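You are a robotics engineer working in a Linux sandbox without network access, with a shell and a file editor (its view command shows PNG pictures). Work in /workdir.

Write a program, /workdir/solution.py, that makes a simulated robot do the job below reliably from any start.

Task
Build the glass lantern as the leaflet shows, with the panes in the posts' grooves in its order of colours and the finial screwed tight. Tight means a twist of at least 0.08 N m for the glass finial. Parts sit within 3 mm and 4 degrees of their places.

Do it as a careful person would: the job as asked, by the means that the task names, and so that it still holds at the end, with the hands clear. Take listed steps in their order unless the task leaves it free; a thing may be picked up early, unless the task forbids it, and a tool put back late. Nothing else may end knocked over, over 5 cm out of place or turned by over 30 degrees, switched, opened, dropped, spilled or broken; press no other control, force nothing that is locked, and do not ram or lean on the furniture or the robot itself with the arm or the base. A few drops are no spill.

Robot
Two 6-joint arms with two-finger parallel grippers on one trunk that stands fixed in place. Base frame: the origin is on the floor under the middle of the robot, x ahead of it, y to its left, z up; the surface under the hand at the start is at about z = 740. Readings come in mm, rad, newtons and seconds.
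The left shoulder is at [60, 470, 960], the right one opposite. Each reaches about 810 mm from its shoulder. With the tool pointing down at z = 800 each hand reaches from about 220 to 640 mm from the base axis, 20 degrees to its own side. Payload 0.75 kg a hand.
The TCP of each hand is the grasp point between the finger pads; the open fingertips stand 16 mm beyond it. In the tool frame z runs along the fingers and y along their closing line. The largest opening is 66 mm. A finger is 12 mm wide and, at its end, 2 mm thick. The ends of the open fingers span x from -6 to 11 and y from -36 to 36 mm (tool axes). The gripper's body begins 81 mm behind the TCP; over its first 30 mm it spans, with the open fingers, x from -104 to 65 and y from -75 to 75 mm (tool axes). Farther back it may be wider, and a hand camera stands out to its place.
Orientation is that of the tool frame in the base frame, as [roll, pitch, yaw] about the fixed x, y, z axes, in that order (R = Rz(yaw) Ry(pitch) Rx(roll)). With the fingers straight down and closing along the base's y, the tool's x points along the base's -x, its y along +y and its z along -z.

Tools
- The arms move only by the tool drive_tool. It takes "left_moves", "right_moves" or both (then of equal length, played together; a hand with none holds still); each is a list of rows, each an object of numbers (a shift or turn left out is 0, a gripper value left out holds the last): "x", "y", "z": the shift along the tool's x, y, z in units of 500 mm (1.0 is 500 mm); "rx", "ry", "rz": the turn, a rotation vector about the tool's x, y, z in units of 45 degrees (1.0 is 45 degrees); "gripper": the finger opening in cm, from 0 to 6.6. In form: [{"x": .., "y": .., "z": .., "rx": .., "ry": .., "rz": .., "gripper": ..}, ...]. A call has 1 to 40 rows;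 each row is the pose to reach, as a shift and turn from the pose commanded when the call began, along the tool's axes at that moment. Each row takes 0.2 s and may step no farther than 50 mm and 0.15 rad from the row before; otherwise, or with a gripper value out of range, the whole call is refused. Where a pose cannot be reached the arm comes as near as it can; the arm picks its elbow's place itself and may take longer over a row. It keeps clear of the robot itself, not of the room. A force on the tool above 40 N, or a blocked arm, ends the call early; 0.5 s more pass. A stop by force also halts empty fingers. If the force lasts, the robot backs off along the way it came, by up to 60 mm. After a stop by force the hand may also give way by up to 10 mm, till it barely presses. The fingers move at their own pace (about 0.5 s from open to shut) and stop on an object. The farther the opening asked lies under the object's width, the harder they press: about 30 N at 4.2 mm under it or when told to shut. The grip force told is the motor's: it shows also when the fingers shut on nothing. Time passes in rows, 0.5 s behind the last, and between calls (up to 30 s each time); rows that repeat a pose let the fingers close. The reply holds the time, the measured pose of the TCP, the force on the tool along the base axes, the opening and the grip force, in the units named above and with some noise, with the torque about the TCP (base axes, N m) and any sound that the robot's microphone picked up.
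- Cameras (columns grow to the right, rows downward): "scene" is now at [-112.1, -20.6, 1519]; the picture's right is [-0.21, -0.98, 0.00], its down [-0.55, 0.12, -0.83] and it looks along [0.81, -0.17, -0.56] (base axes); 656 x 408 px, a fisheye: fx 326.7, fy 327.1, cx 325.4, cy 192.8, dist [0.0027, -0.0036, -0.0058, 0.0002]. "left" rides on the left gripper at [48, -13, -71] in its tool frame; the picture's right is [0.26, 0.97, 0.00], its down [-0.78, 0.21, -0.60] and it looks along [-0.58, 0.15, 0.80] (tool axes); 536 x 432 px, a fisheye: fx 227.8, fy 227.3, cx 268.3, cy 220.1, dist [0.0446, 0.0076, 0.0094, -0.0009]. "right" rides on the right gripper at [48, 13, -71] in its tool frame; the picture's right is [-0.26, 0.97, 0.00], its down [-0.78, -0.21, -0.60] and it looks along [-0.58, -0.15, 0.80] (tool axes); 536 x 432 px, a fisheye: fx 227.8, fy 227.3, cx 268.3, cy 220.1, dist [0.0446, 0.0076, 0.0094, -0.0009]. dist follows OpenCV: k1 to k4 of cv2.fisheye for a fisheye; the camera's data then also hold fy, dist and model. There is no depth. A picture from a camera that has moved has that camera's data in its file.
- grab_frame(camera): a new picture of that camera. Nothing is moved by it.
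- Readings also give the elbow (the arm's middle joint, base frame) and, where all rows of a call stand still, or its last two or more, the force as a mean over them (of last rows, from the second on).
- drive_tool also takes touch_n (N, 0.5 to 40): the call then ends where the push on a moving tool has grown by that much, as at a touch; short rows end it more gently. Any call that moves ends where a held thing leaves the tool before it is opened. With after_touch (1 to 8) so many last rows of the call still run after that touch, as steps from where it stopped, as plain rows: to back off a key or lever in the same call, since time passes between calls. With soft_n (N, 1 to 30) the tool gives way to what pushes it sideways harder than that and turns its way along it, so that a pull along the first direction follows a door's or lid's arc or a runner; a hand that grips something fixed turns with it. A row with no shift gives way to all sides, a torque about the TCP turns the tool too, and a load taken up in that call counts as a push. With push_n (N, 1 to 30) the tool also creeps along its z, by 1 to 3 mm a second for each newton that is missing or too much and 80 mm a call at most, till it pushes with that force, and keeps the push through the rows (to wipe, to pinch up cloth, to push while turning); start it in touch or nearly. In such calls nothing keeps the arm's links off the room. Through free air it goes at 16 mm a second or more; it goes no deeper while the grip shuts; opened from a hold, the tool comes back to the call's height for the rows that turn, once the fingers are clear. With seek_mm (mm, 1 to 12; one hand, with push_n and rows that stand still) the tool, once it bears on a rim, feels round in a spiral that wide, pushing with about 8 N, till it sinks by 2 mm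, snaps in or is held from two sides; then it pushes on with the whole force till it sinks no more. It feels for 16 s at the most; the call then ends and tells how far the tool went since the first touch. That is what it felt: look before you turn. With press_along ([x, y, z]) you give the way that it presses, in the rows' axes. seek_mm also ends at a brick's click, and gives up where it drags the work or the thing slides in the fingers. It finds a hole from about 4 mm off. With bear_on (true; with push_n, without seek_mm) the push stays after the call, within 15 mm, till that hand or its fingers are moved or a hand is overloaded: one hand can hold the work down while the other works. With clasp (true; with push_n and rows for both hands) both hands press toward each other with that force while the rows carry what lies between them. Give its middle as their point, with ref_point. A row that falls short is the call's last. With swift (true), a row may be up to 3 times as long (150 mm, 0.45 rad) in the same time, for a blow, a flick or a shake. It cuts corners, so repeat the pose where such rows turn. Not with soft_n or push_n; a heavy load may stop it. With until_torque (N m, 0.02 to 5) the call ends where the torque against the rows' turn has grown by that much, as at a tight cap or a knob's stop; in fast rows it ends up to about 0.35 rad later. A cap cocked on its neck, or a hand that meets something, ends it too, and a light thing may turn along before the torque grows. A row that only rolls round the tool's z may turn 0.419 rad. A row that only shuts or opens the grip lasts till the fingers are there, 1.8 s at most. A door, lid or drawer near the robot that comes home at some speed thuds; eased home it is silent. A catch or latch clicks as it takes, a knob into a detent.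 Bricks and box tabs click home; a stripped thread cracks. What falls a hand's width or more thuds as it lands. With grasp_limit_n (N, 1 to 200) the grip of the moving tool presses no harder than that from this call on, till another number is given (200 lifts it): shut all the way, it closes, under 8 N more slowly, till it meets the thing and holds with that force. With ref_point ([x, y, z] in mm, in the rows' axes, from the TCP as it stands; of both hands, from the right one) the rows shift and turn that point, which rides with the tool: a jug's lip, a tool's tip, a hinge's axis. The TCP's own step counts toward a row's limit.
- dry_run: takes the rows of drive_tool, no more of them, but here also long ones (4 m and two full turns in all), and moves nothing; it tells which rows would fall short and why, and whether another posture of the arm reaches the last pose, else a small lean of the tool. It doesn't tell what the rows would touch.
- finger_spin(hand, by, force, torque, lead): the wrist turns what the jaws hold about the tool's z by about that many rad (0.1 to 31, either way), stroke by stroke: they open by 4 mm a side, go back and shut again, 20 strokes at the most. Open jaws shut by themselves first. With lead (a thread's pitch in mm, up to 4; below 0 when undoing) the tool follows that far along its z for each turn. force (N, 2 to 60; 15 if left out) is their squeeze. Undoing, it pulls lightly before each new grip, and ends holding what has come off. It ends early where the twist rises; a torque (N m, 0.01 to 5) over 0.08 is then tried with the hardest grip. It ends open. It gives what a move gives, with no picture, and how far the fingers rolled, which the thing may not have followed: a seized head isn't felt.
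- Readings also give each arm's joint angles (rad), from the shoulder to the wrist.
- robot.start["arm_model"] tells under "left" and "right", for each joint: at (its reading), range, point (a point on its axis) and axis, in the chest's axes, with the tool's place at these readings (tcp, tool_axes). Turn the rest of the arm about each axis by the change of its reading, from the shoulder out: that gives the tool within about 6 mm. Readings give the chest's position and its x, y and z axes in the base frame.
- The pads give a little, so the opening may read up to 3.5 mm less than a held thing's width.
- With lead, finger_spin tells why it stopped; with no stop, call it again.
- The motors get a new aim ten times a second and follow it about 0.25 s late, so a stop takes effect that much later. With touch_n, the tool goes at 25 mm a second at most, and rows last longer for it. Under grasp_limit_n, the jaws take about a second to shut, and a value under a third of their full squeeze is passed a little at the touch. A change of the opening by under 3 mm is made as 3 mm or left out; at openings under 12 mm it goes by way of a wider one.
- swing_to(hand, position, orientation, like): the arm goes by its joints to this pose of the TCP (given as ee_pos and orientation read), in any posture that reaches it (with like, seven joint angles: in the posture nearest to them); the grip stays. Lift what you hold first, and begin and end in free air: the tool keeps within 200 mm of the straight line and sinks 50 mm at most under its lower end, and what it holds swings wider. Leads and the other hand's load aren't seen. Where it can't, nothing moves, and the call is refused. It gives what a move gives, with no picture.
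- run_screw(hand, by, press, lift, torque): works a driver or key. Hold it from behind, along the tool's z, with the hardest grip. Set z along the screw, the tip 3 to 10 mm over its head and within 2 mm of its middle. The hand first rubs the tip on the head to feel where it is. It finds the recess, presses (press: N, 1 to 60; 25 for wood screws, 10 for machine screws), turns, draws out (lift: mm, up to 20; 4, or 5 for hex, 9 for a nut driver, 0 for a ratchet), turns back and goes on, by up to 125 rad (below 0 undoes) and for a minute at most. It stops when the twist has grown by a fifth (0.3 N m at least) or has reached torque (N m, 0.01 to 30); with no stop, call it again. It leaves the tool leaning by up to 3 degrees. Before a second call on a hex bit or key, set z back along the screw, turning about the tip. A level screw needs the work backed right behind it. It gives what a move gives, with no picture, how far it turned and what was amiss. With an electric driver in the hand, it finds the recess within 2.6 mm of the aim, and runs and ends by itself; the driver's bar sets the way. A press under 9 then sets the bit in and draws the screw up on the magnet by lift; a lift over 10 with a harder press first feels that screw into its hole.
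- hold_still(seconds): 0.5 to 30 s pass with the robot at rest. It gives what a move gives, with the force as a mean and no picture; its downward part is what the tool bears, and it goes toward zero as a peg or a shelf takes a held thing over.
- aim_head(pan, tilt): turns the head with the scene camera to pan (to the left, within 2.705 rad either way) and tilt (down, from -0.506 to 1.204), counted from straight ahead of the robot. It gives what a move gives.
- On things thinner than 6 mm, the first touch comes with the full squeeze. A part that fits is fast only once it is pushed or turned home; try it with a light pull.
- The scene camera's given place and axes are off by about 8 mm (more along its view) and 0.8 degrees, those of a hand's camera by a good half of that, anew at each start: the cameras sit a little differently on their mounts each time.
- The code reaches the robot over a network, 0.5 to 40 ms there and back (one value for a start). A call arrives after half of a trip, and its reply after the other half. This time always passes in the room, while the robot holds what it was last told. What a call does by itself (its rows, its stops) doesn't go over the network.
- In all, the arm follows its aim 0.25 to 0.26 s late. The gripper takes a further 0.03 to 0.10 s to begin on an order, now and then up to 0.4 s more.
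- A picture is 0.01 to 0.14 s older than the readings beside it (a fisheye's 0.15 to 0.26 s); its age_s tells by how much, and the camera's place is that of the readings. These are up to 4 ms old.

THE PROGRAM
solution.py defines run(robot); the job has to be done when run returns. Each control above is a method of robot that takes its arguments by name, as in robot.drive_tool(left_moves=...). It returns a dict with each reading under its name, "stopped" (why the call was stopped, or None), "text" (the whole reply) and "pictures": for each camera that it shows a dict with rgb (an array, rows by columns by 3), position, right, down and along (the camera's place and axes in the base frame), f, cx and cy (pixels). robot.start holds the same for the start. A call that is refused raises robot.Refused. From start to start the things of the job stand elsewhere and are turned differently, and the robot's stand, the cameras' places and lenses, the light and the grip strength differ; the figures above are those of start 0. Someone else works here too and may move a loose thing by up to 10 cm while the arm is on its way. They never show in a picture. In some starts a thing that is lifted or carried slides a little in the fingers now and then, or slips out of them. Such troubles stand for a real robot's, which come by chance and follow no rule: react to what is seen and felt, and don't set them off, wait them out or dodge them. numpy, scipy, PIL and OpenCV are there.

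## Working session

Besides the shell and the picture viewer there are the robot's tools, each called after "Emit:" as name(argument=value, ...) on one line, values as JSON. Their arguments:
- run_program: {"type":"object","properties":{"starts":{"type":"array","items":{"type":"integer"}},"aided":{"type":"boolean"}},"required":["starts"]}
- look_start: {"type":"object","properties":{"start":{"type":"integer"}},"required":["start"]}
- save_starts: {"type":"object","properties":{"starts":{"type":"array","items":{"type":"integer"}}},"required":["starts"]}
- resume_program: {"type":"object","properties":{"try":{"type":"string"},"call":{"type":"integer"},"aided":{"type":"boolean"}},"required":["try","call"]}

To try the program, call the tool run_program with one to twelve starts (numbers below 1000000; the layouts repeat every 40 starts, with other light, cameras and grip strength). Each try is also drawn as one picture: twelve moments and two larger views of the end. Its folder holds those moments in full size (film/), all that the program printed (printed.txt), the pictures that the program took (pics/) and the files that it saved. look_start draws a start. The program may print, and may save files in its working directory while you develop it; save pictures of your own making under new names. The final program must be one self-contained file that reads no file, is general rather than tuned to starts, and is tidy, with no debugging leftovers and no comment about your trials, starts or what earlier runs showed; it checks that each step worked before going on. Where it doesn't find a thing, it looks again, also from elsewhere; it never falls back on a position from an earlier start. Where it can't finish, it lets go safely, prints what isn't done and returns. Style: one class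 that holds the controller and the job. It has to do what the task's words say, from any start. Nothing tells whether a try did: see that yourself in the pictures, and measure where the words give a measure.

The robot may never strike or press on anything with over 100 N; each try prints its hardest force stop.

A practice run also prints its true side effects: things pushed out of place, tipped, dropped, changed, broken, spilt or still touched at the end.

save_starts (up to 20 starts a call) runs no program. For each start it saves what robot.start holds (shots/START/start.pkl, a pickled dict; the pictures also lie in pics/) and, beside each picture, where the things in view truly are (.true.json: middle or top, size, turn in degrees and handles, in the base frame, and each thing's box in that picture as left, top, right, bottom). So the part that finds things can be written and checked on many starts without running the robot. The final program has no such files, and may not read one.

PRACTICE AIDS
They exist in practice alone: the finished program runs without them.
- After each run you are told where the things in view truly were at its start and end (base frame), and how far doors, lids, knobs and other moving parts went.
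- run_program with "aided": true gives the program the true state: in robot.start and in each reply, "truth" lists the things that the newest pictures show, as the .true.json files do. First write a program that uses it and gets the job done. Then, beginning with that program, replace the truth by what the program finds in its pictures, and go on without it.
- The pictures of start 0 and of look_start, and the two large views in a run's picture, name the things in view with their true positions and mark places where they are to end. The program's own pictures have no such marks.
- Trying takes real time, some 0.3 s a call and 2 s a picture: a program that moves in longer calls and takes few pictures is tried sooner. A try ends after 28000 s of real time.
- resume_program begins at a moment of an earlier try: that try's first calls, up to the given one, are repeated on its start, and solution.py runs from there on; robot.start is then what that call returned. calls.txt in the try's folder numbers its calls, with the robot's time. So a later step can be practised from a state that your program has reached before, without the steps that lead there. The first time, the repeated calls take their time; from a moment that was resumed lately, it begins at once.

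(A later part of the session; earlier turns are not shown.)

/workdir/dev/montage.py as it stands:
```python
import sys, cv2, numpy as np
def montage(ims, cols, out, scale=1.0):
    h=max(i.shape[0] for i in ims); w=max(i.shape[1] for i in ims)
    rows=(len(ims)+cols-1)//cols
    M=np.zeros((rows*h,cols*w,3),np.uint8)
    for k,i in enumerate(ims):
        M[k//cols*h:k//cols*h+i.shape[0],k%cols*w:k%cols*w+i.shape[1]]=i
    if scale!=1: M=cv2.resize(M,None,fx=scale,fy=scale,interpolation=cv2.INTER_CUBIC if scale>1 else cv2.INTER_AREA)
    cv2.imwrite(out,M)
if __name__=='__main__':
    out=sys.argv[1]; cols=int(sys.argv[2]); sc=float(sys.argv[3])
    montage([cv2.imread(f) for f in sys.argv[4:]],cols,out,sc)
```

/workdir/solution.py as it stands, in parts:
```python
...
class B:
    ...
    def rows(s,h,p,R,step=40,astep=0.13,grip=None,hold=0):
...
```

View /workdir/tmp/m.png

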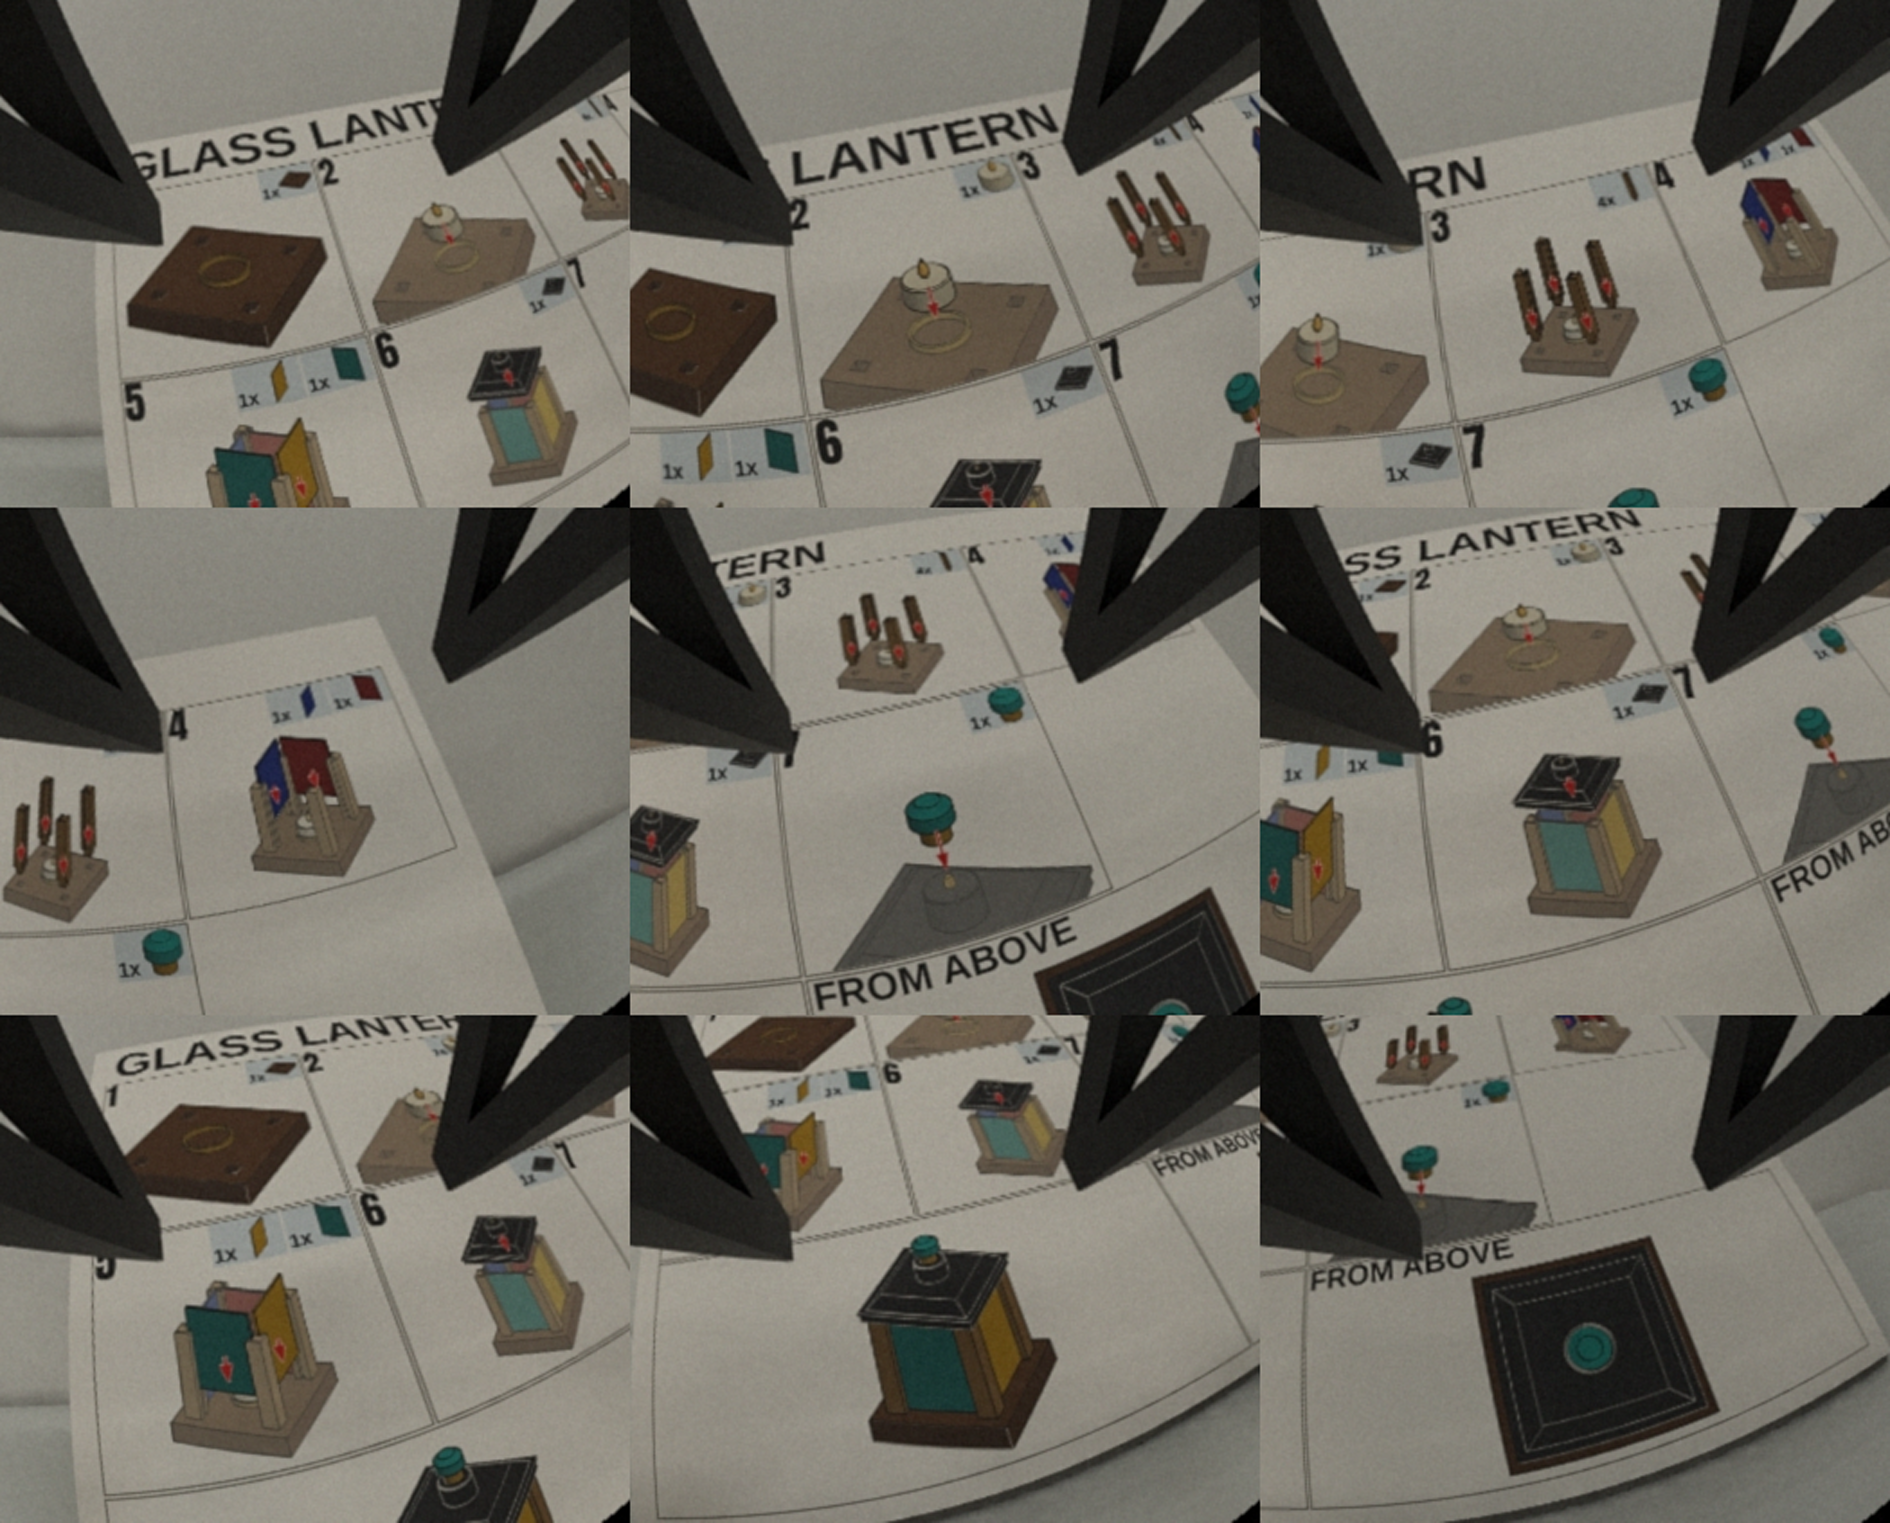

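View /workdir/tmp/m2.png

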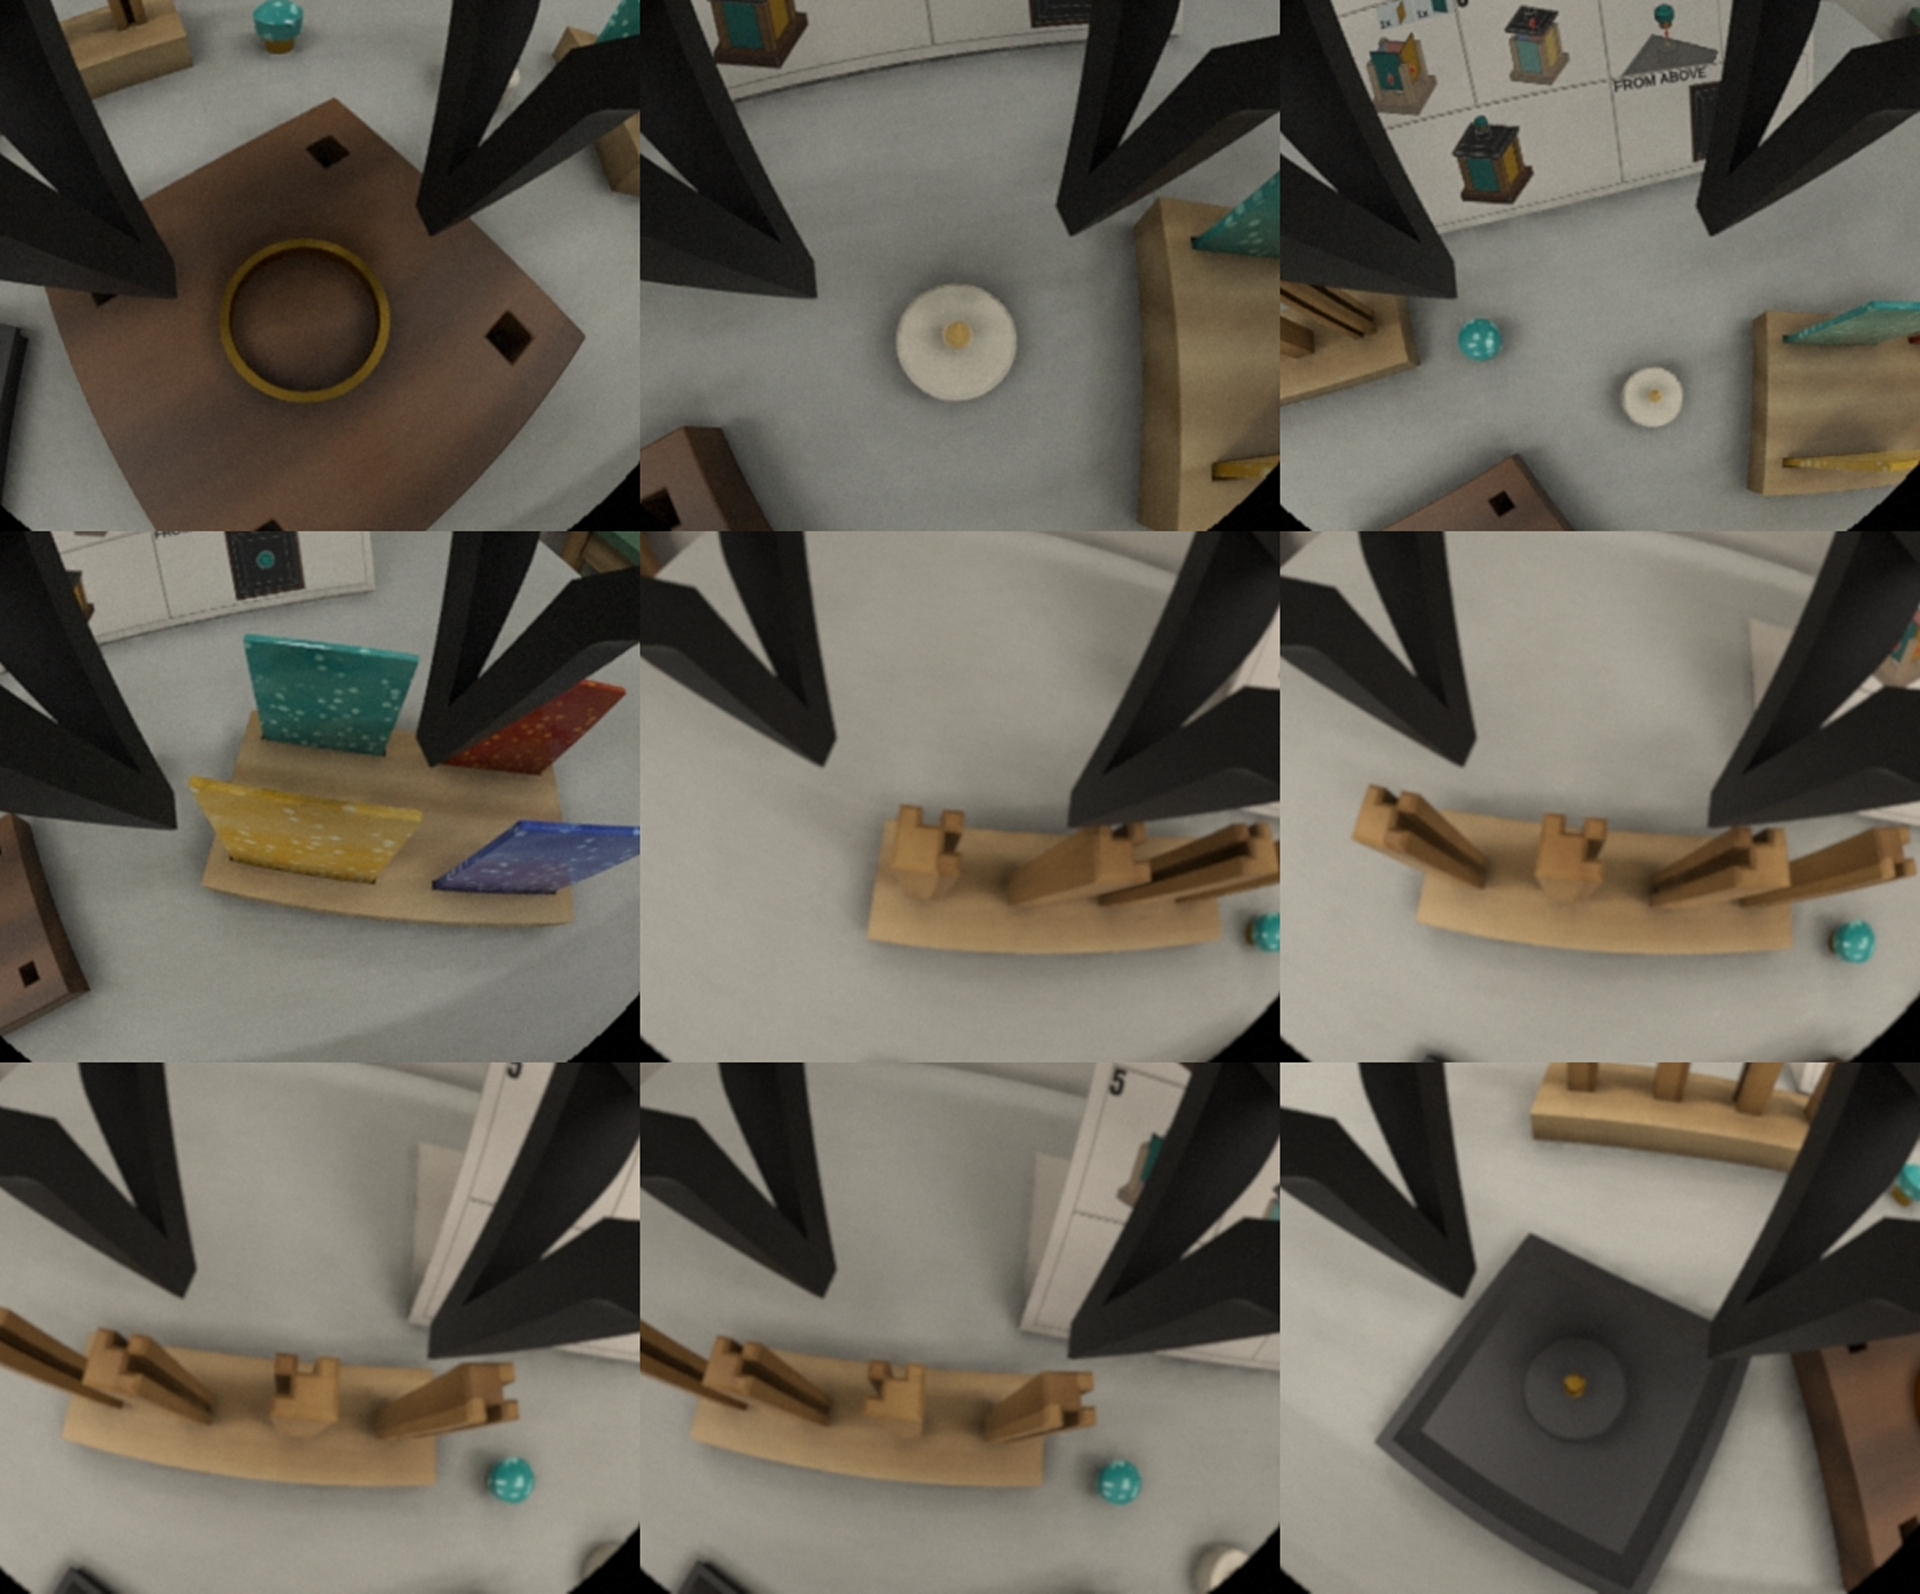

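```bash
cd /workdir; which gcc g++ cc; pip list 2>/dev/null | head -40; python3 - <<'E'
import pickle,numpy as np
from scipy.spatial.transform import Rotation as Rot
np.set_printoptions(precision=3,suppress=True,linewidth=200)
for s in (0,3,17):
  st=pickle.load(open(f'shots/{s}/start.pkl','rb'))
  for h in ('left','right'):
    m=st['arm_model'][h]
    P=np.array(m['point']);A=np.array(m['axis']);q=np.array(m['at']);tcp=np.array(m['tcp']);Rt=np.array(m['tool_axes'])
    # undo from the tip inwards
    P=P.copy();A=A.copy();R=Rt.T.copy()
    for j in range(6,-1,-1):
        if j==2: continue
        M=Rot.from_rotvec(-q[j]*A[j]/np.linalg.norm(A[j])).as_matrix()
        for k in range(j+1,7):
            P[k]=P[j]+M@(P[k]-P[j]);A[k]=M@A[k]
        tcp=P[j]+M@(tcp-P[j]);R=M@R
    print(s,h);print(np.c_[P,A][[0,1,3,4,5,6]]);print(tcp,R.ravel())
    R=Rot.from_euler('xyz',st[h+'_orientation']).as_matrix();p=st['pictures'][h]
    print('cam',R.T@(p['position']-np.array(st[h+'_ee_pos'])),R.T@p['right'],R.T@p['down'],R.T@p['along'])
E
```

```text
0 left
[[ 60.    470.    -48.1     0.      0.     -1.   ]
 [ 60.    470.      0.     -0.      1.      0.   ]
 [119.555 470.014 299.971  -0.      1.     -0.   ]
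 [119.517 470.02  500.021  -0.      0.     -1.   ]
 [119.559 470.006 599.909  -0.      1.     -0.   ]
 [119.501 470.046 704.638  -0.     -0.     -1.   ]]
[119.493 470.002 799.666] [ 1.     0.001 -0.001 -0.001  1.     0.     0.001 -0.     1.   ]
cam [ 48.214 -11.691 -70.78 ] [0.256 0.967 0.003] [-0.775  0.207 -0.597] [-0.578  0.151  0.802]
0 right
[[  60.    -470.     -48.       0.       0.       1.   ]
 [  60.    -470.      -0.      -0.       1.       0.   ]
 [ 119.492 -470.009  300.016   -0.       1.       0.   ]
 [ 119.488 -469.996  500.037   -0.       0.       1.   ]
 [ 119.488 -470.06   600.039    0.       1.       0.   ]
 [ 119.479 -469.969  704.858    0.      -0.       1.   ]]
[ 119.377 -470.032  799.874] [ 1.    -0.001 -0.001  0.001  1.    -0.     0.001 -0.     1.   ]
cam [ 48.289  13.82  -70.02 ] [-0.257  0.966  0.002] [-0.775 -0.205 -0.597] [-0.577 -0.155  0.802]
3 left
[[ 60.    470.    -48.1     0.      0.     -1.   ]
 [ 60.    470.     -0.      0.      1.      0.   ]
 [119.534 470.023 299.966   0.      1.      0.   ]
 [119.514 469.988 500.045  -0.     -0.     -1.   ]
 [119.515 469.997 599.976   0.      1.      0.   ]
 [119.451 469.997 704.803  -0.     -0.     -1.   ]]
[119.398 470.022 799.728] [ 1.     0.001 -0.001 -0.001  1.     0.     0.001 -0.     1.   ]
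cam [ 47.896 -13.929 -70.486] [0.255 0.967 0.001] [-0.775  0.205 -0.598] [-0.578  0.151  0.802]
3 right
[[  60.    -470.     -48.       0.       0.       1.   ]
 [  60.    -470.       0.       0.       1.       0.   ]
 [ 119.538 -469.964  300.004    0.       1.      -0.   ]
 [ 119.506 -470.059  499.994   -0.      -0.       1.   ]
 [ 119.488 -470.005  600.037    0.       1.      -0.   ]
 [ 119.539 -470.07   704.762   -0.      -0.       1.   ]]
[ 119.452 -470.014  799.781] [ 1.    -0.001 -0.001  0.001  1.    -0.     0.001 -0.     1.   ]
cam [ 47.281  12.024 -69.934] [-0.255  0.967  0.002] [-0.776 -0.204 -0.597] [-0.577 -0.154  0.802]
17 left
[[ 60.    470.    -48.      0.      0.     -1.   ]
 [ 60.    470.     -0.     -0.      1.      0.   ]
 [119.508 470.021 299.998  -0.      1.      0.   ]
 [119.51  469.95  500.033  -0.     -0.     -1.   ]
 [119.556 469.995 599.987  -0.      1.      0.   ]
 [119.495 469.948 704.712  -0.      0.     -1.   ]]
[119.447 469.991 799.734] [ 1.     0.001 -0.001 -0.001  1.    -0.     0.001  0.     1.   ]
cam [ 47.961 -11.949 -70.738] [0.256 0.967 0.001] [-0.775  0.206 -0.598] [-0.578  0.152  0.802]
17 right
[[  60.    -470.     -48.1      0.       0.       1.   ]
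 [  60.    -470.       0.       0.       1.       0.   ]
 [ 119.517 -470.016  299.992    0.       1.      -0.   ]
 [ 119.555 -469.962  500.005   -0.       0.       1.   ]
 [ 119.523 -469.979  600.035    0.       1.      -0.   ]
 [ 119.562 -469.974  704.765   -0.      -0.       1.   ]]
[ 119.496 -469.91   799.789] [ 1.    -0.001 -0.001  0.001  1.    -0.     0.001 -0.     1.   ]
cam [ 48.152  13.321 -70.511] [-0.256  0.967  0.001] [-0.775 -0.205 -0.598] [-0.578 -0.154  0.801]which: no gcc in (/usr/local/sbin:/usr/local/bin:/usr/sbin:/usr/bin:/sbin:/bin)
which: no g++ in (/usr/local/sbin:/usr/local/bin:/usr/sbin:/usr/bin:/sbin:/bin)
which: no cc in (/usr/local/sbin:/usr/local/bin:/usr/sbin:/usr/bin:/sbin:/bin)
```

```bash
cd /workdir; cat > dev/base.py <<'E'
import time, pickle
import numpy as np, cv2
from scipy.spatial.transform import Rotation as Rot
np.set_printoptions(precision=2, suppress=True, linewidth=200)
def rpy(o): return Rot.from_euler('xyz',o).as_matrix()
def rv(v): return Rot.from_rotvec(v).as_matrix()
def lg(R): return Rot.from_matrix(R).as_rotvec()
def Rz(a): c,s=np.cos(a),np.sin(a); return np.array([[c,-s,0],[s,c,0],[0,0,1.]])
def Ry(a): c,s=np.cos(a),np.sin(a); return np.array([[c,0,s],[0,1.,0],[-s,0,c]])
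def Rx(a): c,s=np.cos(a),np.sin(a); return np.array([[1.,0,0],[0,c,-s],[0,s,c]])
DOWN=np.diag([-1.,1,-1])
SIDE={'left':1,'right':-1}
def fk(h,q):
    s=-SIDE[h]; S=np.array([60,470.*SIDE[h],960])
    R=Rz(s*q[0])@Ry(q[1]); p=S+R@[59.5,0,300]
    R=R@Ry(q[2]); p=p+R@[0,0,300.]
    R=R@Rz(s*q[3])@Ry(q[4])@Rz(s*q[5])
    return p+R@[0,0,199.8],R
def ik(h,p,R,near=None):
    s=-SIDE[h]; S=np.array([60,470.*SIDE[h],960])
    w=p-R[:,2]*199.8-S; r=np.hypot(w[0],w[1]); d=np.linalg.norm(w); L=np.hypot(59.5,300); a0=np.arctan2(59.5,300)
    c=(d*d-L*L-300**2)/(2*L*300)
    if abs(c)>1: return None
    b=np.arccos(c); q0=np.arctan2(w[1],w[0])
    q1=np.arctan2(r,w[2])-np.arctan2(300*np.sin(b),L+300*c)-a0; q2=b+a0
    M=(Rz(q0)@Ry(q1+q2)).T@R
    q=np.array([s*q0,q1,q2,s*np.arctan2(M[1,2],M[0,2]),np.arccos(np.clip(M[2,2],-1,1)),s*np.arctan2(M[2,1],-M[2,0])])
    return q
class B:
    def __init__(s,robot):
        s.r=robot; s.st=robot.start; s.log=[]; s.mv=[]; s.n=0; s.cmd={h:s.pose(h) for h in SIDE}
    def pose(s,h): return np.array(s.st[h+'_ee_pos'],float), rpy(s.st[h+'_orientation'])
    def q(s,h): return np.delete(np.array(s.st[h+'_joint angles']),2)
    def swing(s,h,p,R):
        s.st=s.r.swing_to(hand=h,position=[float(x) for x in p],orientation=[float(x) for x in Rot.from_matrix(R).as_euler('xyz')])
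        s.cmd[h]=(np.array(p,float),R); s.note(h,'swing')
    def note(s,h,tag):
        s.mv.append(dict(h=h,tag=tag,cmd=s.cmd[h],st={k:v for k,v in s.st.items() if k not in('pictures','truth')}))
    def path(s,h,poses,grip=None,tag='',**kw):
        p0,R0=s.cmd[h]; rows=[]
        for p,R in poses:
            a=R0.T@(p-p0)/500; b=lg(R0.T@R)/(np.pi/4)
            r=dict(x=a[0],y=a[1],z=a[2],rx=b[0],ry=b[1],rz=b[2])
            if grip is not None: r['gripper']=grip/10
            rows.append({k:float(v) for k,v in r.items()})
        s.st=s.r.drive_tool(**{h+'_moves':rows},**kw)
        s.cmd[h]=poses[-1]; s.note(h,tag)
        if s.st['stopped'] or 'short' in s.st['text']: print('STOP',s.st['stopped'],s.st['text'][:400])
    def move(s,h,p,R,step=40,astep=0.13,grip=None,hold=0,tag='',**kw):
        p0,R0=s.cmd[h]; p=np.array(p,float); w=lg(R0.T@R)
        n=int(max(1,np.ceil(np.linalg.norm(p-p0)/step),np.ceil(np.linalg.norm(w)/astep)))
        s.path(h,[(p0+(p-p0)*i/n,R0@rv(w*i/n)) for i in list(range(1,n+1))+[n]*hold],grip,tag,**kw)
    def snap(s,c,tag=''):
        r=s.r.grab_frame(camera=c)
        p=dict(r['pictures'][c])
        s.log.append(dict(tag=tag,cam=c,pic=p,truth=r.get('truth'),cmd=dict(s.cmd),last={k:v for k,v in s.st.items() if k not in('pictures','truth')}))
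        return r
    def save(s): pickle.dump(s.log,open('log.pkl','wb')); pickle.dump(s.mv,open('mv.pkl','wb'))
E
cat > dev/e2.py <<'E'
def run(robot):
    b=B(robot); rng=np.random.default_rng(0)
    t0=time.time()
    for h in ('right','left'):
        sg=SIDE[h]
        b.swing(h,[330,250*sg,1000],DOWN)
        print(b.st['text'])
        for g in (66,45,30,18,8,0,66):
            b.move(h,[330,250*sg,1000],DOWN,grip=g,hold=2,tag='grip'); b.snap(h,'grip')
        p=np.array([380,150.*sg,960]); R=DOWN
        b.move(h,p,R)
        for i in range(24):
            d=rng.normal(size=3)*rng.choice([1,3,8])
            b.move(h,b.cmd[h][0]+d,rv(rng.normal(size=3)*0.01)@b.cmd[h][1],tag='small')
        n=0
        while n<24:
            p=np.array([rng.uniform(270,500),sg*rng.uniform(-30,330),rng.uniform(915,990)])
            az=np.arctan2(p[1]-470*sg,p[0]-60)
            R=Rz(az+rng.uniform(-0.5,0.5))@Ry(-rng.choice([0,0,0.3,0.5]))@Rz(rng.uniform(-1.5,1.5))@DOWN
            q=ik(h,p,R)
            if q is None or q[2]<0.5 or abs(q[5])>2.6 or q[4]>2.1: continue
            if np.linalg.norm(lg(R@b.cmd[h][1].T))>2.4: continue
            b.move(h,p,R,hold=1,tag='big'); b.snap(h,'view'); n+=1
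        b.move(h,[330,450*sg,1020],DOWN)
        print(h,time.time()-t0,b.st['clock'])
    b.save()
E
cat dev/base.py dev/e2.py > solution.py
```

```text
(no output)
```

Emit:
run_program(starts=[3,43])

```text
start 3: the program ran to its end; ended at 192 s after 178 calls; force stops 0; side effects: none; picture: runs/005_start3/film.png
truly, at the start (base frame, mm): lantern plinth middle [343.0, 26.0, 755.0], turned -67.0 degrees; grooved corner post middle [495.0, 248.0, 812.0], turned -80.0 degrees; grooved corner post middle [505.0, 194.0, 812.0], turned -80.0 degrees; grooved corner post middle [515.0, 140.0, 812.0], turned 10.0 degrees; grooved corner post middle [525.0, 86.0, 812.0], turned -170.0 degrees; teal lantern pane middle [434.0, -230.0, 802.0], turned -113.0 degrees; yellow lantern pane middle [361.0, -198.0, 802.0], turned -113.0 degrees; red lantern pane middle [387.0, -332.0, 802.0], turned -113.0 degrees; blue lantern pane middle [316.0, -301.0, 802.0], turned -113.0 degrees; battery tea light middle [443.0, -98.0, 759.0], turned -115.0 degrees; lantern roof middle [314.0, 195.0, 765.0], turned -102.0 degrees; glass finial middle [503.0, 2.0, 754.0], turned -179.0 degrees; pane stand middle [374.0, -265.0, 753.0], turned -113.0 degrees; lantern leaflet middle [701.0, -125.0, 873.0], turned -88.0 degrees; post stand middle [510.0, 167.0, 751.0], turned -80.0 degrees
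truly, at the end (base frame, mm): lantern plinth middle [343.0, 26.0, 755.0], turned -67.0 degrees; grooved corner post middle [495.0, 248.0, 812.0], turned -80.0 degrees; grooved corner post middle [505.0, 194.0, 812.0], turned -80.0 degrees; grooved corner post middle [515.0, 140.0, 812.0], turned 10.0 degrees; grooved corner post middle [525.0, 86.0, 812.0], turned -170.0 degrees; teal lantern pane middle [434.0, -230.0, 802.0], turned -113.0 degrees; yellow lantern pane middle [361.0, -198.0, 802.0], turned -113.0 degrees; red lantern pane middle [387.0, -332.0, 802.0], turned -113.0 degrees; blue lantern pane middle [316.0, -301.0, 802.0], turned -113.0 degrees; battery tea light middle [443.0, -98.0, 759.0], turned -115.0 degrees; lantern roof middle [314.0, 195.0, 765.0], turned -102.0 degrees; glass finial middle [503.0, 2.0, 754.0], turned -179.0 degrees; pane stand middle [374.0, -265.0, 753.0], turned -113.0 degrees; post stand middle [510.0, 167.0, 751.0], turned -80.0 degrees
clock: 1.3
left_ee_pos: [414.5, 767.8, 986.3]
left_orientation: [-3.131, -0.022, -3.136]
left_ft_force: [-1.0, -0.8, -0.6]
left_wrist_torque: [0.01, -0.05, 0.0]
left_grip_width: 66.1
left_grip_force: 0.1
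left_joint angles: [-0.696, 0.389, 0.0, 1.279, -0.005, 1.497, -0.691]
left_elbow: [190.0, 578.2, 1214.9]
right_ee_pos: [329.4, -248.5, 992.0]
right_orientation: [-3.124, -0.019, 3.14]
right_ft_force: [1.3, 1.9, 0.1]
right_wrist_torque: [0.0, 0.03, 0.01]
right_grip_width: 66.1
right_grip_force: 0.1
right_joint angles: [0.689, 0.009, 0.0, 1.791, -0.002, 1.37, 0.691]
right_elbow: [108.0, -430.9, 1259.0]
chest position: [-0.1, -0.1, 960.0]
chest axes: [[1.0, 0.0, 0.0], [0.0, 1.0, 0.0], [0.0, 0.0, 1.0]]
head pan, tilt: [0.023, 0.782]
right 104.47817206382751 91.7
clock: 94.0
left_ee_pos: [331.3, 250.8, 991.7]
left_orientation: [3.124, -0.017, 3.14]
left_ft_force: [2.3, -2.2, 0.9]
left_wrist_torque: [0.01, 0.03, -0.04]
left_grip_width: 66.1
left_grip_force: 0.0
left_joint angles: [0.681, 0.007, 0.0, 1.792, -0.002, 1.367, 0.679]
left_elbow: [108.0, 431.0, 1260.2]
right_ee_pos: [326.2, -450.1, 1014.8]
right_orientation: [-3.138, -0.021, -3.131]
right_ft_force: [-1.2, 0.3, -0.8]
right_wrist_torque: [-0.01, -0.02, 0.04]
right_grip_width: 65.8
right_grip_force: 0.0
right_joint angles: [0.077, -0.276, 0.0, 2.016, -0.003, 1.424, 0.066]
right_elbow: [35.8, -472.0, 1264.9]
chest position: [-0.1, -0.1, 960.0]
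chest axes: [[1.0, 0.0, 0.0], [0.0, 1.0, 0.0], [0.0, 0.0, 1.0]]
head pan, tilt: [0.023, 0.782]
left 227.54247307777405 192.1

start 43: the program ran to its end; ended at 190 s after 178 calls; force stops 0; side effects: none; picture: runs/005_start43/film.png
truly, at the start (base frame, mm): lantern plinth middle [343.0, 26.0, 755.0], turned -67.0 degrees; grooved corner post middle [495.0, 248.0, 812.0], turned -80.0 degrees; grooved corner post middle [505.0, 194.0, 812.0], turned -80.0 degrees; grooved corner post middle [515.0, 140.0, 812.0], turned 10.0 degrees; grooved corner post middle [525.0, 86.0, 812.0], turned -170.0 degrees; teal lantern pane middle [434.0, -230.0, 802.0], turned -113.0 degrees; yellow lantern pane middle [361.0, -198.0, 802.0], turned -113.0 degrees; red lantern pane middle [387.0, -332.0, 802.0], turned -113.0 degrees; blue lantern pane middle [316.0, -301.0, 802.0], turned -113.0 degrees; battery tea light middle [443.0, -98.0, 759.0], turned -115.0 degrees; lantern roof middle [314.0, 195.0, 765.0], turned -102.0 degrees; glass finial middle [503.0, 2.0, 754.0], turned -179.0 degrees; pane stand middle [374.0, -265.0, 753.0], turned -113.0 degrees; post stand middle [510.0, 167.0, 751.0], turned -80.0 degrees
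truly, at the end (base frame, mm): lantern plinth middle [343.0, 26.0, 755.0], turned -67.0 degrees; grooved corner post middle [495.0, 248.0, 812.0], turned -80.0 degrees; grooved corner post middle [505.0, 194.0, 812.0], turned -80.0 degrees; grooved corner post middle [515.0, 140.0, 812.0], turned 10.0 degrees; grooved corner post middle [525.0, 86.0, 812.0], turned -170.0 degrees; teal lantern pane middle [434.0, -230.0, 802.0], turned -113.0 degrees; yellow lantern pane middle [361.0, -198.0, 802.0], turned -113.0 degrees; red lantern pane middle [387.0, -332.0, 802.0], turned -113.0 degrees; blue lantern pane middle [316.0, -301.0, 802.0], turned -113.0 degrees; battery tea light middle [443.0, -98.0, 759.0], turned -115.0 degrees; lantern roof middle [314.0, 195.0, 765.0], turned -102.0 degrees; glass finial middle [503.0, 2.0, 754.0], turned -179.0 degrees; pane stand middle [374.0, -265.0, 753.0], turned -113.0 degrees; post stand middle [510.0, 167.0, 751.0], turned -80.0 degrees
clock: 1.3
left_ee_pos: [279.2, 73.4, 1057.7]
left_orientation: [3.124, -0.012, 3.138]
left_ft_force: [0.0, 0.5, -0.1]
left_wrist_torque: [0.04, -0.02, 0.01]
left_grip_width: 65.9
left_grip_force: 0.1
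left_joint angles: [1.065, 0.354, 0.0, 1.094, 0.003, 1.716, 1.059]
left_elbow: [137.9, 330.0, 1221.0]
right_ee_pos: [329.3, -248.4, 991.9]
right_orientation: [-3.128, -0.019, 3.135]
right_ft_force: [2.1, 2.3, 0.0]
right_wrist_torque: [-0.01, 0.02, -0.03]
right_grip_width: 65.9
right_grip_force: 0.1
right_joint angles: [0.688, 0.005, 0.0, 1.794, 0.002, 1.367, 0.693]
right_elbow: [107.0, -430.9, 1260.1]
chest position: [0.1, 0.0, 959.9]
chest axes: [[1.0, 0.0, 0.0], [0.0, 1.0, 0.0], [0.0, 0.0, 1.0]]
head pan, tilt: [-0.412, 1.201]
right 105.46903347969055 91.2
clock: 92.8
left_ee_pos: [329.6, 248.8, 992.1]
left_orientation: [3.126, -0.021, -3.141]
left_ft_force: [1.6, -2.8, 0.9]
left_wrist_torque: [-0.03, 0.0, -0.01]
left_grip_width: 65.9
left_grip_force: 0.0
left_joint angles: [0.686, 0.007, 0.0, 1.792, 0.002, 1.368, 0.686]
left_elbow: [108.0, 431.0, 1260.0]
right_ee_pos: [325.7, -448.8, 1014.2]
right_orientation: [3.14, -0.021, -3.129]
right_ft_force: [-1.4, -0.6, -1.1]
right_wrist_torque: [0.0, -0.03, 0.01]
right_grip_width: 65.7
right_grip_force: 0.1
right_joint angles: [0.077, -0.276, 0.0, 2.019, 0.003, 1.422, 0.063]
right_elbow: [35.0, -471.8, 1265.1]
chest position: [0.1, 0.0, 959.9]
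chest axes: [[1.0, 0.0, 0.0], [0.0, 1.0, 0.0], [0.0, 0.0, 1.0]]
head pan, tilt: [-0.412, 1.201]
left 226.38934922218323 189.6
```

```bash
cd /workdir; ls runs; cat runs/*_start43/printed.txt | cut -c1-300
```

```text
003_start3
004_start3
005_start3
005_start43
clock: 1.3
left_ee_pos: [279.2, 73.4, 1057.7]
left_orientation: [3.124, -0.012, 3.138]
left_ft_force: [0.0, 0.5, -0.1]
left_wrist_torque: [0.04, -0.02, 0.01]
left_grip_width: 65.9
left_grip_force: 0.1
left_joint angles: [1.065, 0.354, 0.0, 1.094, 0.003, 1.716, 1.059]
left_elbow: [137.9, 330.0, 1221.0]
right_ee_pos: [329.3, -248.4, 991.9]
right_orientation: [-3.128, -0.019, 3.135]
right_ft_force: [2.1, 2.3, 0.0]
right_wrist_torque: [-0.01, 0.02, -0.03]
right_grip_width: 65.9
right_grip_force: 0.1
right_joint angles: [0.688, 0.005, 0.0, 1.794, 0.002, 1.367, 0.693]
right_elbow: [107.0, -430.9, 1260.1]
chest position: [0.1, 0.0, 959.9]
chest axes: [[1.0, 0.0, 0.0], [0.0, 1.0, 0.0], [0.0, 0.0, 1.0]]
head pan, tilt: [-0.412, 1.201]
right 105.46903347969055 91.2
clock: 92.8
left_ee_pos: [329.6, 248.8, 992.1]
left_orientation: [3.126, -0.021, -3.141]
left_ft_force: [1.6, -2.8, 0.9]
left_wrist_torque: [-0.03, 0.0, -0.01]
left_grip_width: 65.9
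left_grip_force: 0.0
left_joint angles: [0.686, 0.007, 0.0, 1.792, 0.002, 1.368, 0.686]
left_elbow: [108.0, 431.0, 1260.0]
right_ee_pos: [325.7, -448.8, 1014.2]
right_orientation: [3.14, -0.021, -3.129]
right_ft_force: [-1.4, -0.6, -1.1]
right_wrist_torque: [0.0, -0.03, 0.01]
right_grip_width: 65.7
right_grip_force: 0.1
right_joint angles: [0.077, -0.276, 0.0, 2.019, 0.003, 1.422, 0.063]
right_elbow: [35.0, -471.8, 1265.1]
chest position: [0.1, 0.0, 959.9]
chest axes: [[1.0, 0.0, 0.0], [0.0, 1.0, 0.0], [0.0, 0.0, 1.0]]
head pan, tilt: [-0.412, 1.201]
left 226.38934922218323 189.6
```

```bash
cd /workdir; cat > dev/a1.py <<'E'
import sys; sys.path.insert(0,'dev')
from base import *
for run in ('005_start3',):
  M=pickle.load(open(f'runs/{run}/mv.pkl','rb'))
  prev=None
  for m in M:
    h=m['h']
    if h!='right': continue
    q=np.delete(np.array(m['st'][h+'_joint angles']),2); qc=ik(h,*m['cmd'])
    p,R=fk(h,q)
    pr=np.array(m['st'][h+'_ee_pos']); qi=ik(h,pr,rpy(m['st'][h+'_orientation']))
    if prev is not None and m['tag']!='grip':
        print(m['tag'][:3],'dq_cmd',np.round((qc-prev)*1000).astype(int),'e',np.round((qi-qc)*1000,1),'fkerr',p-pr)
    prev=qc
E
python3 dev/a1.py
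```

```text
 dq_cmd [ 102  367 -366    0   -1  102] e [-0.4  0.4 19.7  0.3  5.  -1.1] fkerr [-0.18 -0.23 -0.16]
sma dq_cmd [  0   4  -8  -1  11 -13] e [-0.3  1.5 21.2 -2.8 -1.1 11.6] fkerr [-0.13 -0.01 -0.06]
sma dq_cmd [-1  5 -3 -4  3 23] e [ 0.5  2.5 21.4 -3.  -1.3 -5.7] fkerr [ 0.31 -0.03  0.58]
sma dq_cmd [ -2   0   2   1   3 -12] e [ 2.3  2.7 19.5  0.9 -4.7  5.8] fkerr [-0.03  0.09 -0.03]
sma dq_cmd [ 14  31 -30   9   3  12] e [-0.6  3.7 21.2 -2.3 -4.3  1.2] fkerr [-0.15  0.6   0.28]
sma dq_cmd [  2 -25  52  -9 -21   5] e [-2.2 28.8  1.9  2.2  2.5 -4.5] fkerr [-0.32  0.3  -0.11]
sma dq_cmd [  1   7 -15  -6  11  -6] e [-2.6 21.1 16.1  1.5 -1.2  1.9] fkerr [-0.57  0.14 -0.34]
sma dq_cmd [-37  -6 -31   7  34 -36] e [ 4.4 26.8 21.  -0.5 -4.5  9.3] fkerr [-0.33  0.42 -0.27]
sma dq_cmd [ -3  17 -45  12  22   7] e [ 7.   9.7 19.1  0.5 -0.   2.1] fkerr [ 0.06 -0.52 -0.81]
sma dq_cmd [ 0  8  0  8 -6 10] e [ 7.7  5.2 19.1 -8.1  1.8 -0.5] fkerr [ 0.29 -0.41  0.46]
sma dq_cmd [ -4 -13  24   9 -27  -9] e [ 7.  19.8 -2.7 -2.9  8.8  7. ] fkerr [-0.07 -0.02 -0.42]
sma dq_cmd [ 10  13 -25 -16  28   6] e [-2.2  7.1 18.6  6.3 -1.9  0.4] fkerr [-0.32 -0.06 -0.78]
sma dq_cmd [ -1   3 -23 -14  25  -8] e [-1.5  8.4 19.   5.6 -3.2  9.5] fkerr [0.18 0.23 0.47]
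sma dq_cmd [  7   1  -3 -10  -4  22] e [-5.8  9.8 16.1  5.   2.6 -7.4] fkerr [-0.12 -0.23 -0.29]
sma dq_cmd [ -3  33 -88   6  71  -2] e [-1.7  3.5 24.8 -2.9 -7.2 -6.4] fkerr [ 0.09 -0.23  0.23]
sma dq_cmd [-12   6  -2   8 -10  -7] e [ 9.3  6.6 19.8 -5.5 -0.7  1.1] fkerr [-0.31  0.39  0.18]
sma dq_cmd [ -3 -14  20   6 -14   7] e [ 9.7 21.2 -1.4 -5.2  6.1 -2. ] fkerr [0.08 0.22 0.27]
sma dq_cmd [-20   9   5 -14   4 -13] e [ 3.2 10.1  4.1  3.3 -2.1  5.6] fkerr [-0.24  0.53  0.36]
sma dq_cmd [ -2  -8   6  -1  -9 -16] e [ 4.5 18.8  1.3  1.4  2.3  4.3] fkerr [-0.49  0.    0.19]
sma dq_cmd [ -1  26 -74   7  42  13] e [ 4.8  6.6 21.3  0.9 -3.9 -4.4] fkerr [-0.44  0.32 -0.39]
sma dq_cmd [ -7 -19  69  -2 -56   3] e [ 8.  26.9  0.9 -1.5  0.7 -6.3] fkerr [-0.09  0.08 -0.36]
sma dq_cmd [  3  -1  -1   7  11 -12] e [ 5.  27.8  6.2 -1.8  0.1  6.4] fkerr [ 0.04 -0.06  0.35]
sma dq_cmd [-45 -23   3   4  21 -49] e [ 4.8 34.6  3.3 -5.  -5.7 10.2] fkerr [-0.03  0.41  0.05]
sma dq_cmd [ 3 12 -9 -6 -8 -8] e [ 2.2 23.1 12.1  3.8  0.  10.6] fkerr [-0.44 -0.13 -0.54]
sma dq_cmd [  6   0  23  -3 -20  21] e [-4.  22.5 -2.2  3.2  0.8 -7.1] fkerr [-0.49 -0.12 -0.33]
big dq_cmd [  329  -144   312     1  -196 -1540] e [ 1.  29.7 -2.2 -3.9  1.8 11.1] fkerr [0.1  0.13 0.37]
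big dq_cmd [-145  -79   86  295 -438  166] e [ 6.8 27.6  8.4  0.4 -3.5 -7.6] fkerr [-0.33 -0.15  0.32]
big dq_cmd [-417 -232  360 -295  303   31] e [ 0.6 22.4 -4.4  6.9  3.7  1.9] fkerr [-0.31 -0.33 -0.29]
big dq_cmd [-131  -87   21  228 -399 -919] e [ 7.3 18.6 10.8 -7.8 -6.   8.2] fkerr [0.05 0.01 0.01]
big dq_cmd [ 662  413 -468  -52   42 1496] e [-2.8  5.7 22.1 -3.   4.4 -6.7] fkerr [ 0.07 -0.68 -0.57]
big dq_cmd [-370  293 -532 -176  717  270] e [  3.7   3.   33.5   1.1 -11.1  -3.2] fkerr [-0.1  -0.53  0.1 ]
big dq_cmd [ -33   38    0    0  -37 -433] e [ 7.4  7.8 22.4 -2.  -2.   8.4] fkerr [-0.23  0.08  0.23]
big dq_cmd [ 269 -481  679    0 -198 -257] e [-5.  24.4  7.5  0.8 -2.6  6.9] fkerr [-0.01 -0.41 -0.38]
big dq_cmd [ 150  -77   62  -11 -284 -298] e [-6.  23.5  4.9  0.1  2.5  4.9] fkerr [-0.19 -0.14  0.17]
big dq_cmd [-105  635 -733 -276  -28  274] e [ 2.8  8.8 23.2  5.8 -1.8 -9. ] fkerr [-0.34 -0.32 -0.49]
big dq_cmd [-164 -230  292  287  364 -319] e [ 5.6 37.2 -1.3 -2.3 -5.1  5.6] fkerr [ 0.02 -0.15 -0.05]
big dq_cmd [  53 -144   67    0   76  977] e [-2.7 32.6  0.8 -3.4 -1.4 -3.1] fkerr [-0.2  -0.09 -0.38]
big dq_cmd [ -201  -502   753   210  -493 -2258] e [ 7.4 16.6  2.5 -4.4 -2.1  9.4] fkerr [-0.42 -0.17  0.05]
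big dq_cmd [  105   747 -1155  -210   649  1519] e [-2.5  7.5 17.9  1.7  0.8 -5.7] fkerr [ 0.41 -0.47  0.16]
big dq_cmd [   3  -11  116    0 -105 1430] e [ -4.4  20.4  -0.7   1.4   7.6 -10.7] fkerr [-0.44  0.02  0.  ]
big dq_cmd [-143 -470  646  -73 -469  199] e [ 3.9 24.8  3.7 -0.6  4.1 -2.6] fkerr [-0.11 -0.28  0.34]
big dq_cmd [ 418   29   86 -266 -243  -94] e [-5.   7.   3.   5.2  0.5  1.9] fkerr [-0.16  0.17 -0.05]
big dq_cmd [ -136  -230   110   339   541 -1570] e [ 1.7 22.  -0.4  2.6 -2.9  1.7] fkerr [-0.17 -0.43  0.16]
big dq_cmd [ -476   397  -371   182  -277 -1442] e [ 3.3 10.6 12.  -4.9  3.8  7.2] fkerr [-0.06 -0.01 -0.14]
big dq_cmd [ 253 -130   28 -182  353 1464] e [-3.4 26.7 12.8 -4.   3.6 -4.7] fkerr [-0.02  0.34  0.21]
big dq_cmd [ 206 -344  587 -390 -642 1698] e [ -8.1  18.8   0.6   9.1   4.1 -17. ] fkerr [-0.27  0.93 -0.18]
big dq_cmd [ 148  380 -511  390  530   91] e [-3.5  9.8 11.6 -6.3  2.6 -0.7] fkerr [-0.22  0.18 -0.3 ]
big dq_cmd [ -480   115  -239   144  -144 -1955] e [ 3.3  7.5 18.  -2.4  1.4  9. ] fkerr [-0.1  -0.21  0.31]
big dq_cmd [ 223 -602  852  193 -410 -862] e [  1.4  17.9  -3.  -11.6   6.5  15.8] fkerr [-0.08 -0.25 -0.13]
 dq_cmd [-636   15 -318 -337  731 1683] e [  5.5   2.7  16.9  -2.4  -0.4 -11.7] fkerr [-0.08  0.02  0.23]
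```

```bash
cd /workdir; python3 - <<'E'
import pickle,cv2,sys,numpy as np
sys.path.insert(0,'dev')
from montage import montage
L=pickle.load(open('runs/005_start43/log.pkl','rb'))
def g(im): return (255*(im/255.)**0.6).astype(np.uint8)
montage([g(L[i]['pic']['rgb'][:,:,::-1].copy()) for i in (0,2,3,5)],2,'tmp/m.png',1.8)
print([l['last']['right_grip_width'] for l in L[:7]])
E
```

```text
[65.9, 44.9, 30.0, 18.1, 8.0, 0.0, 65.7]
```

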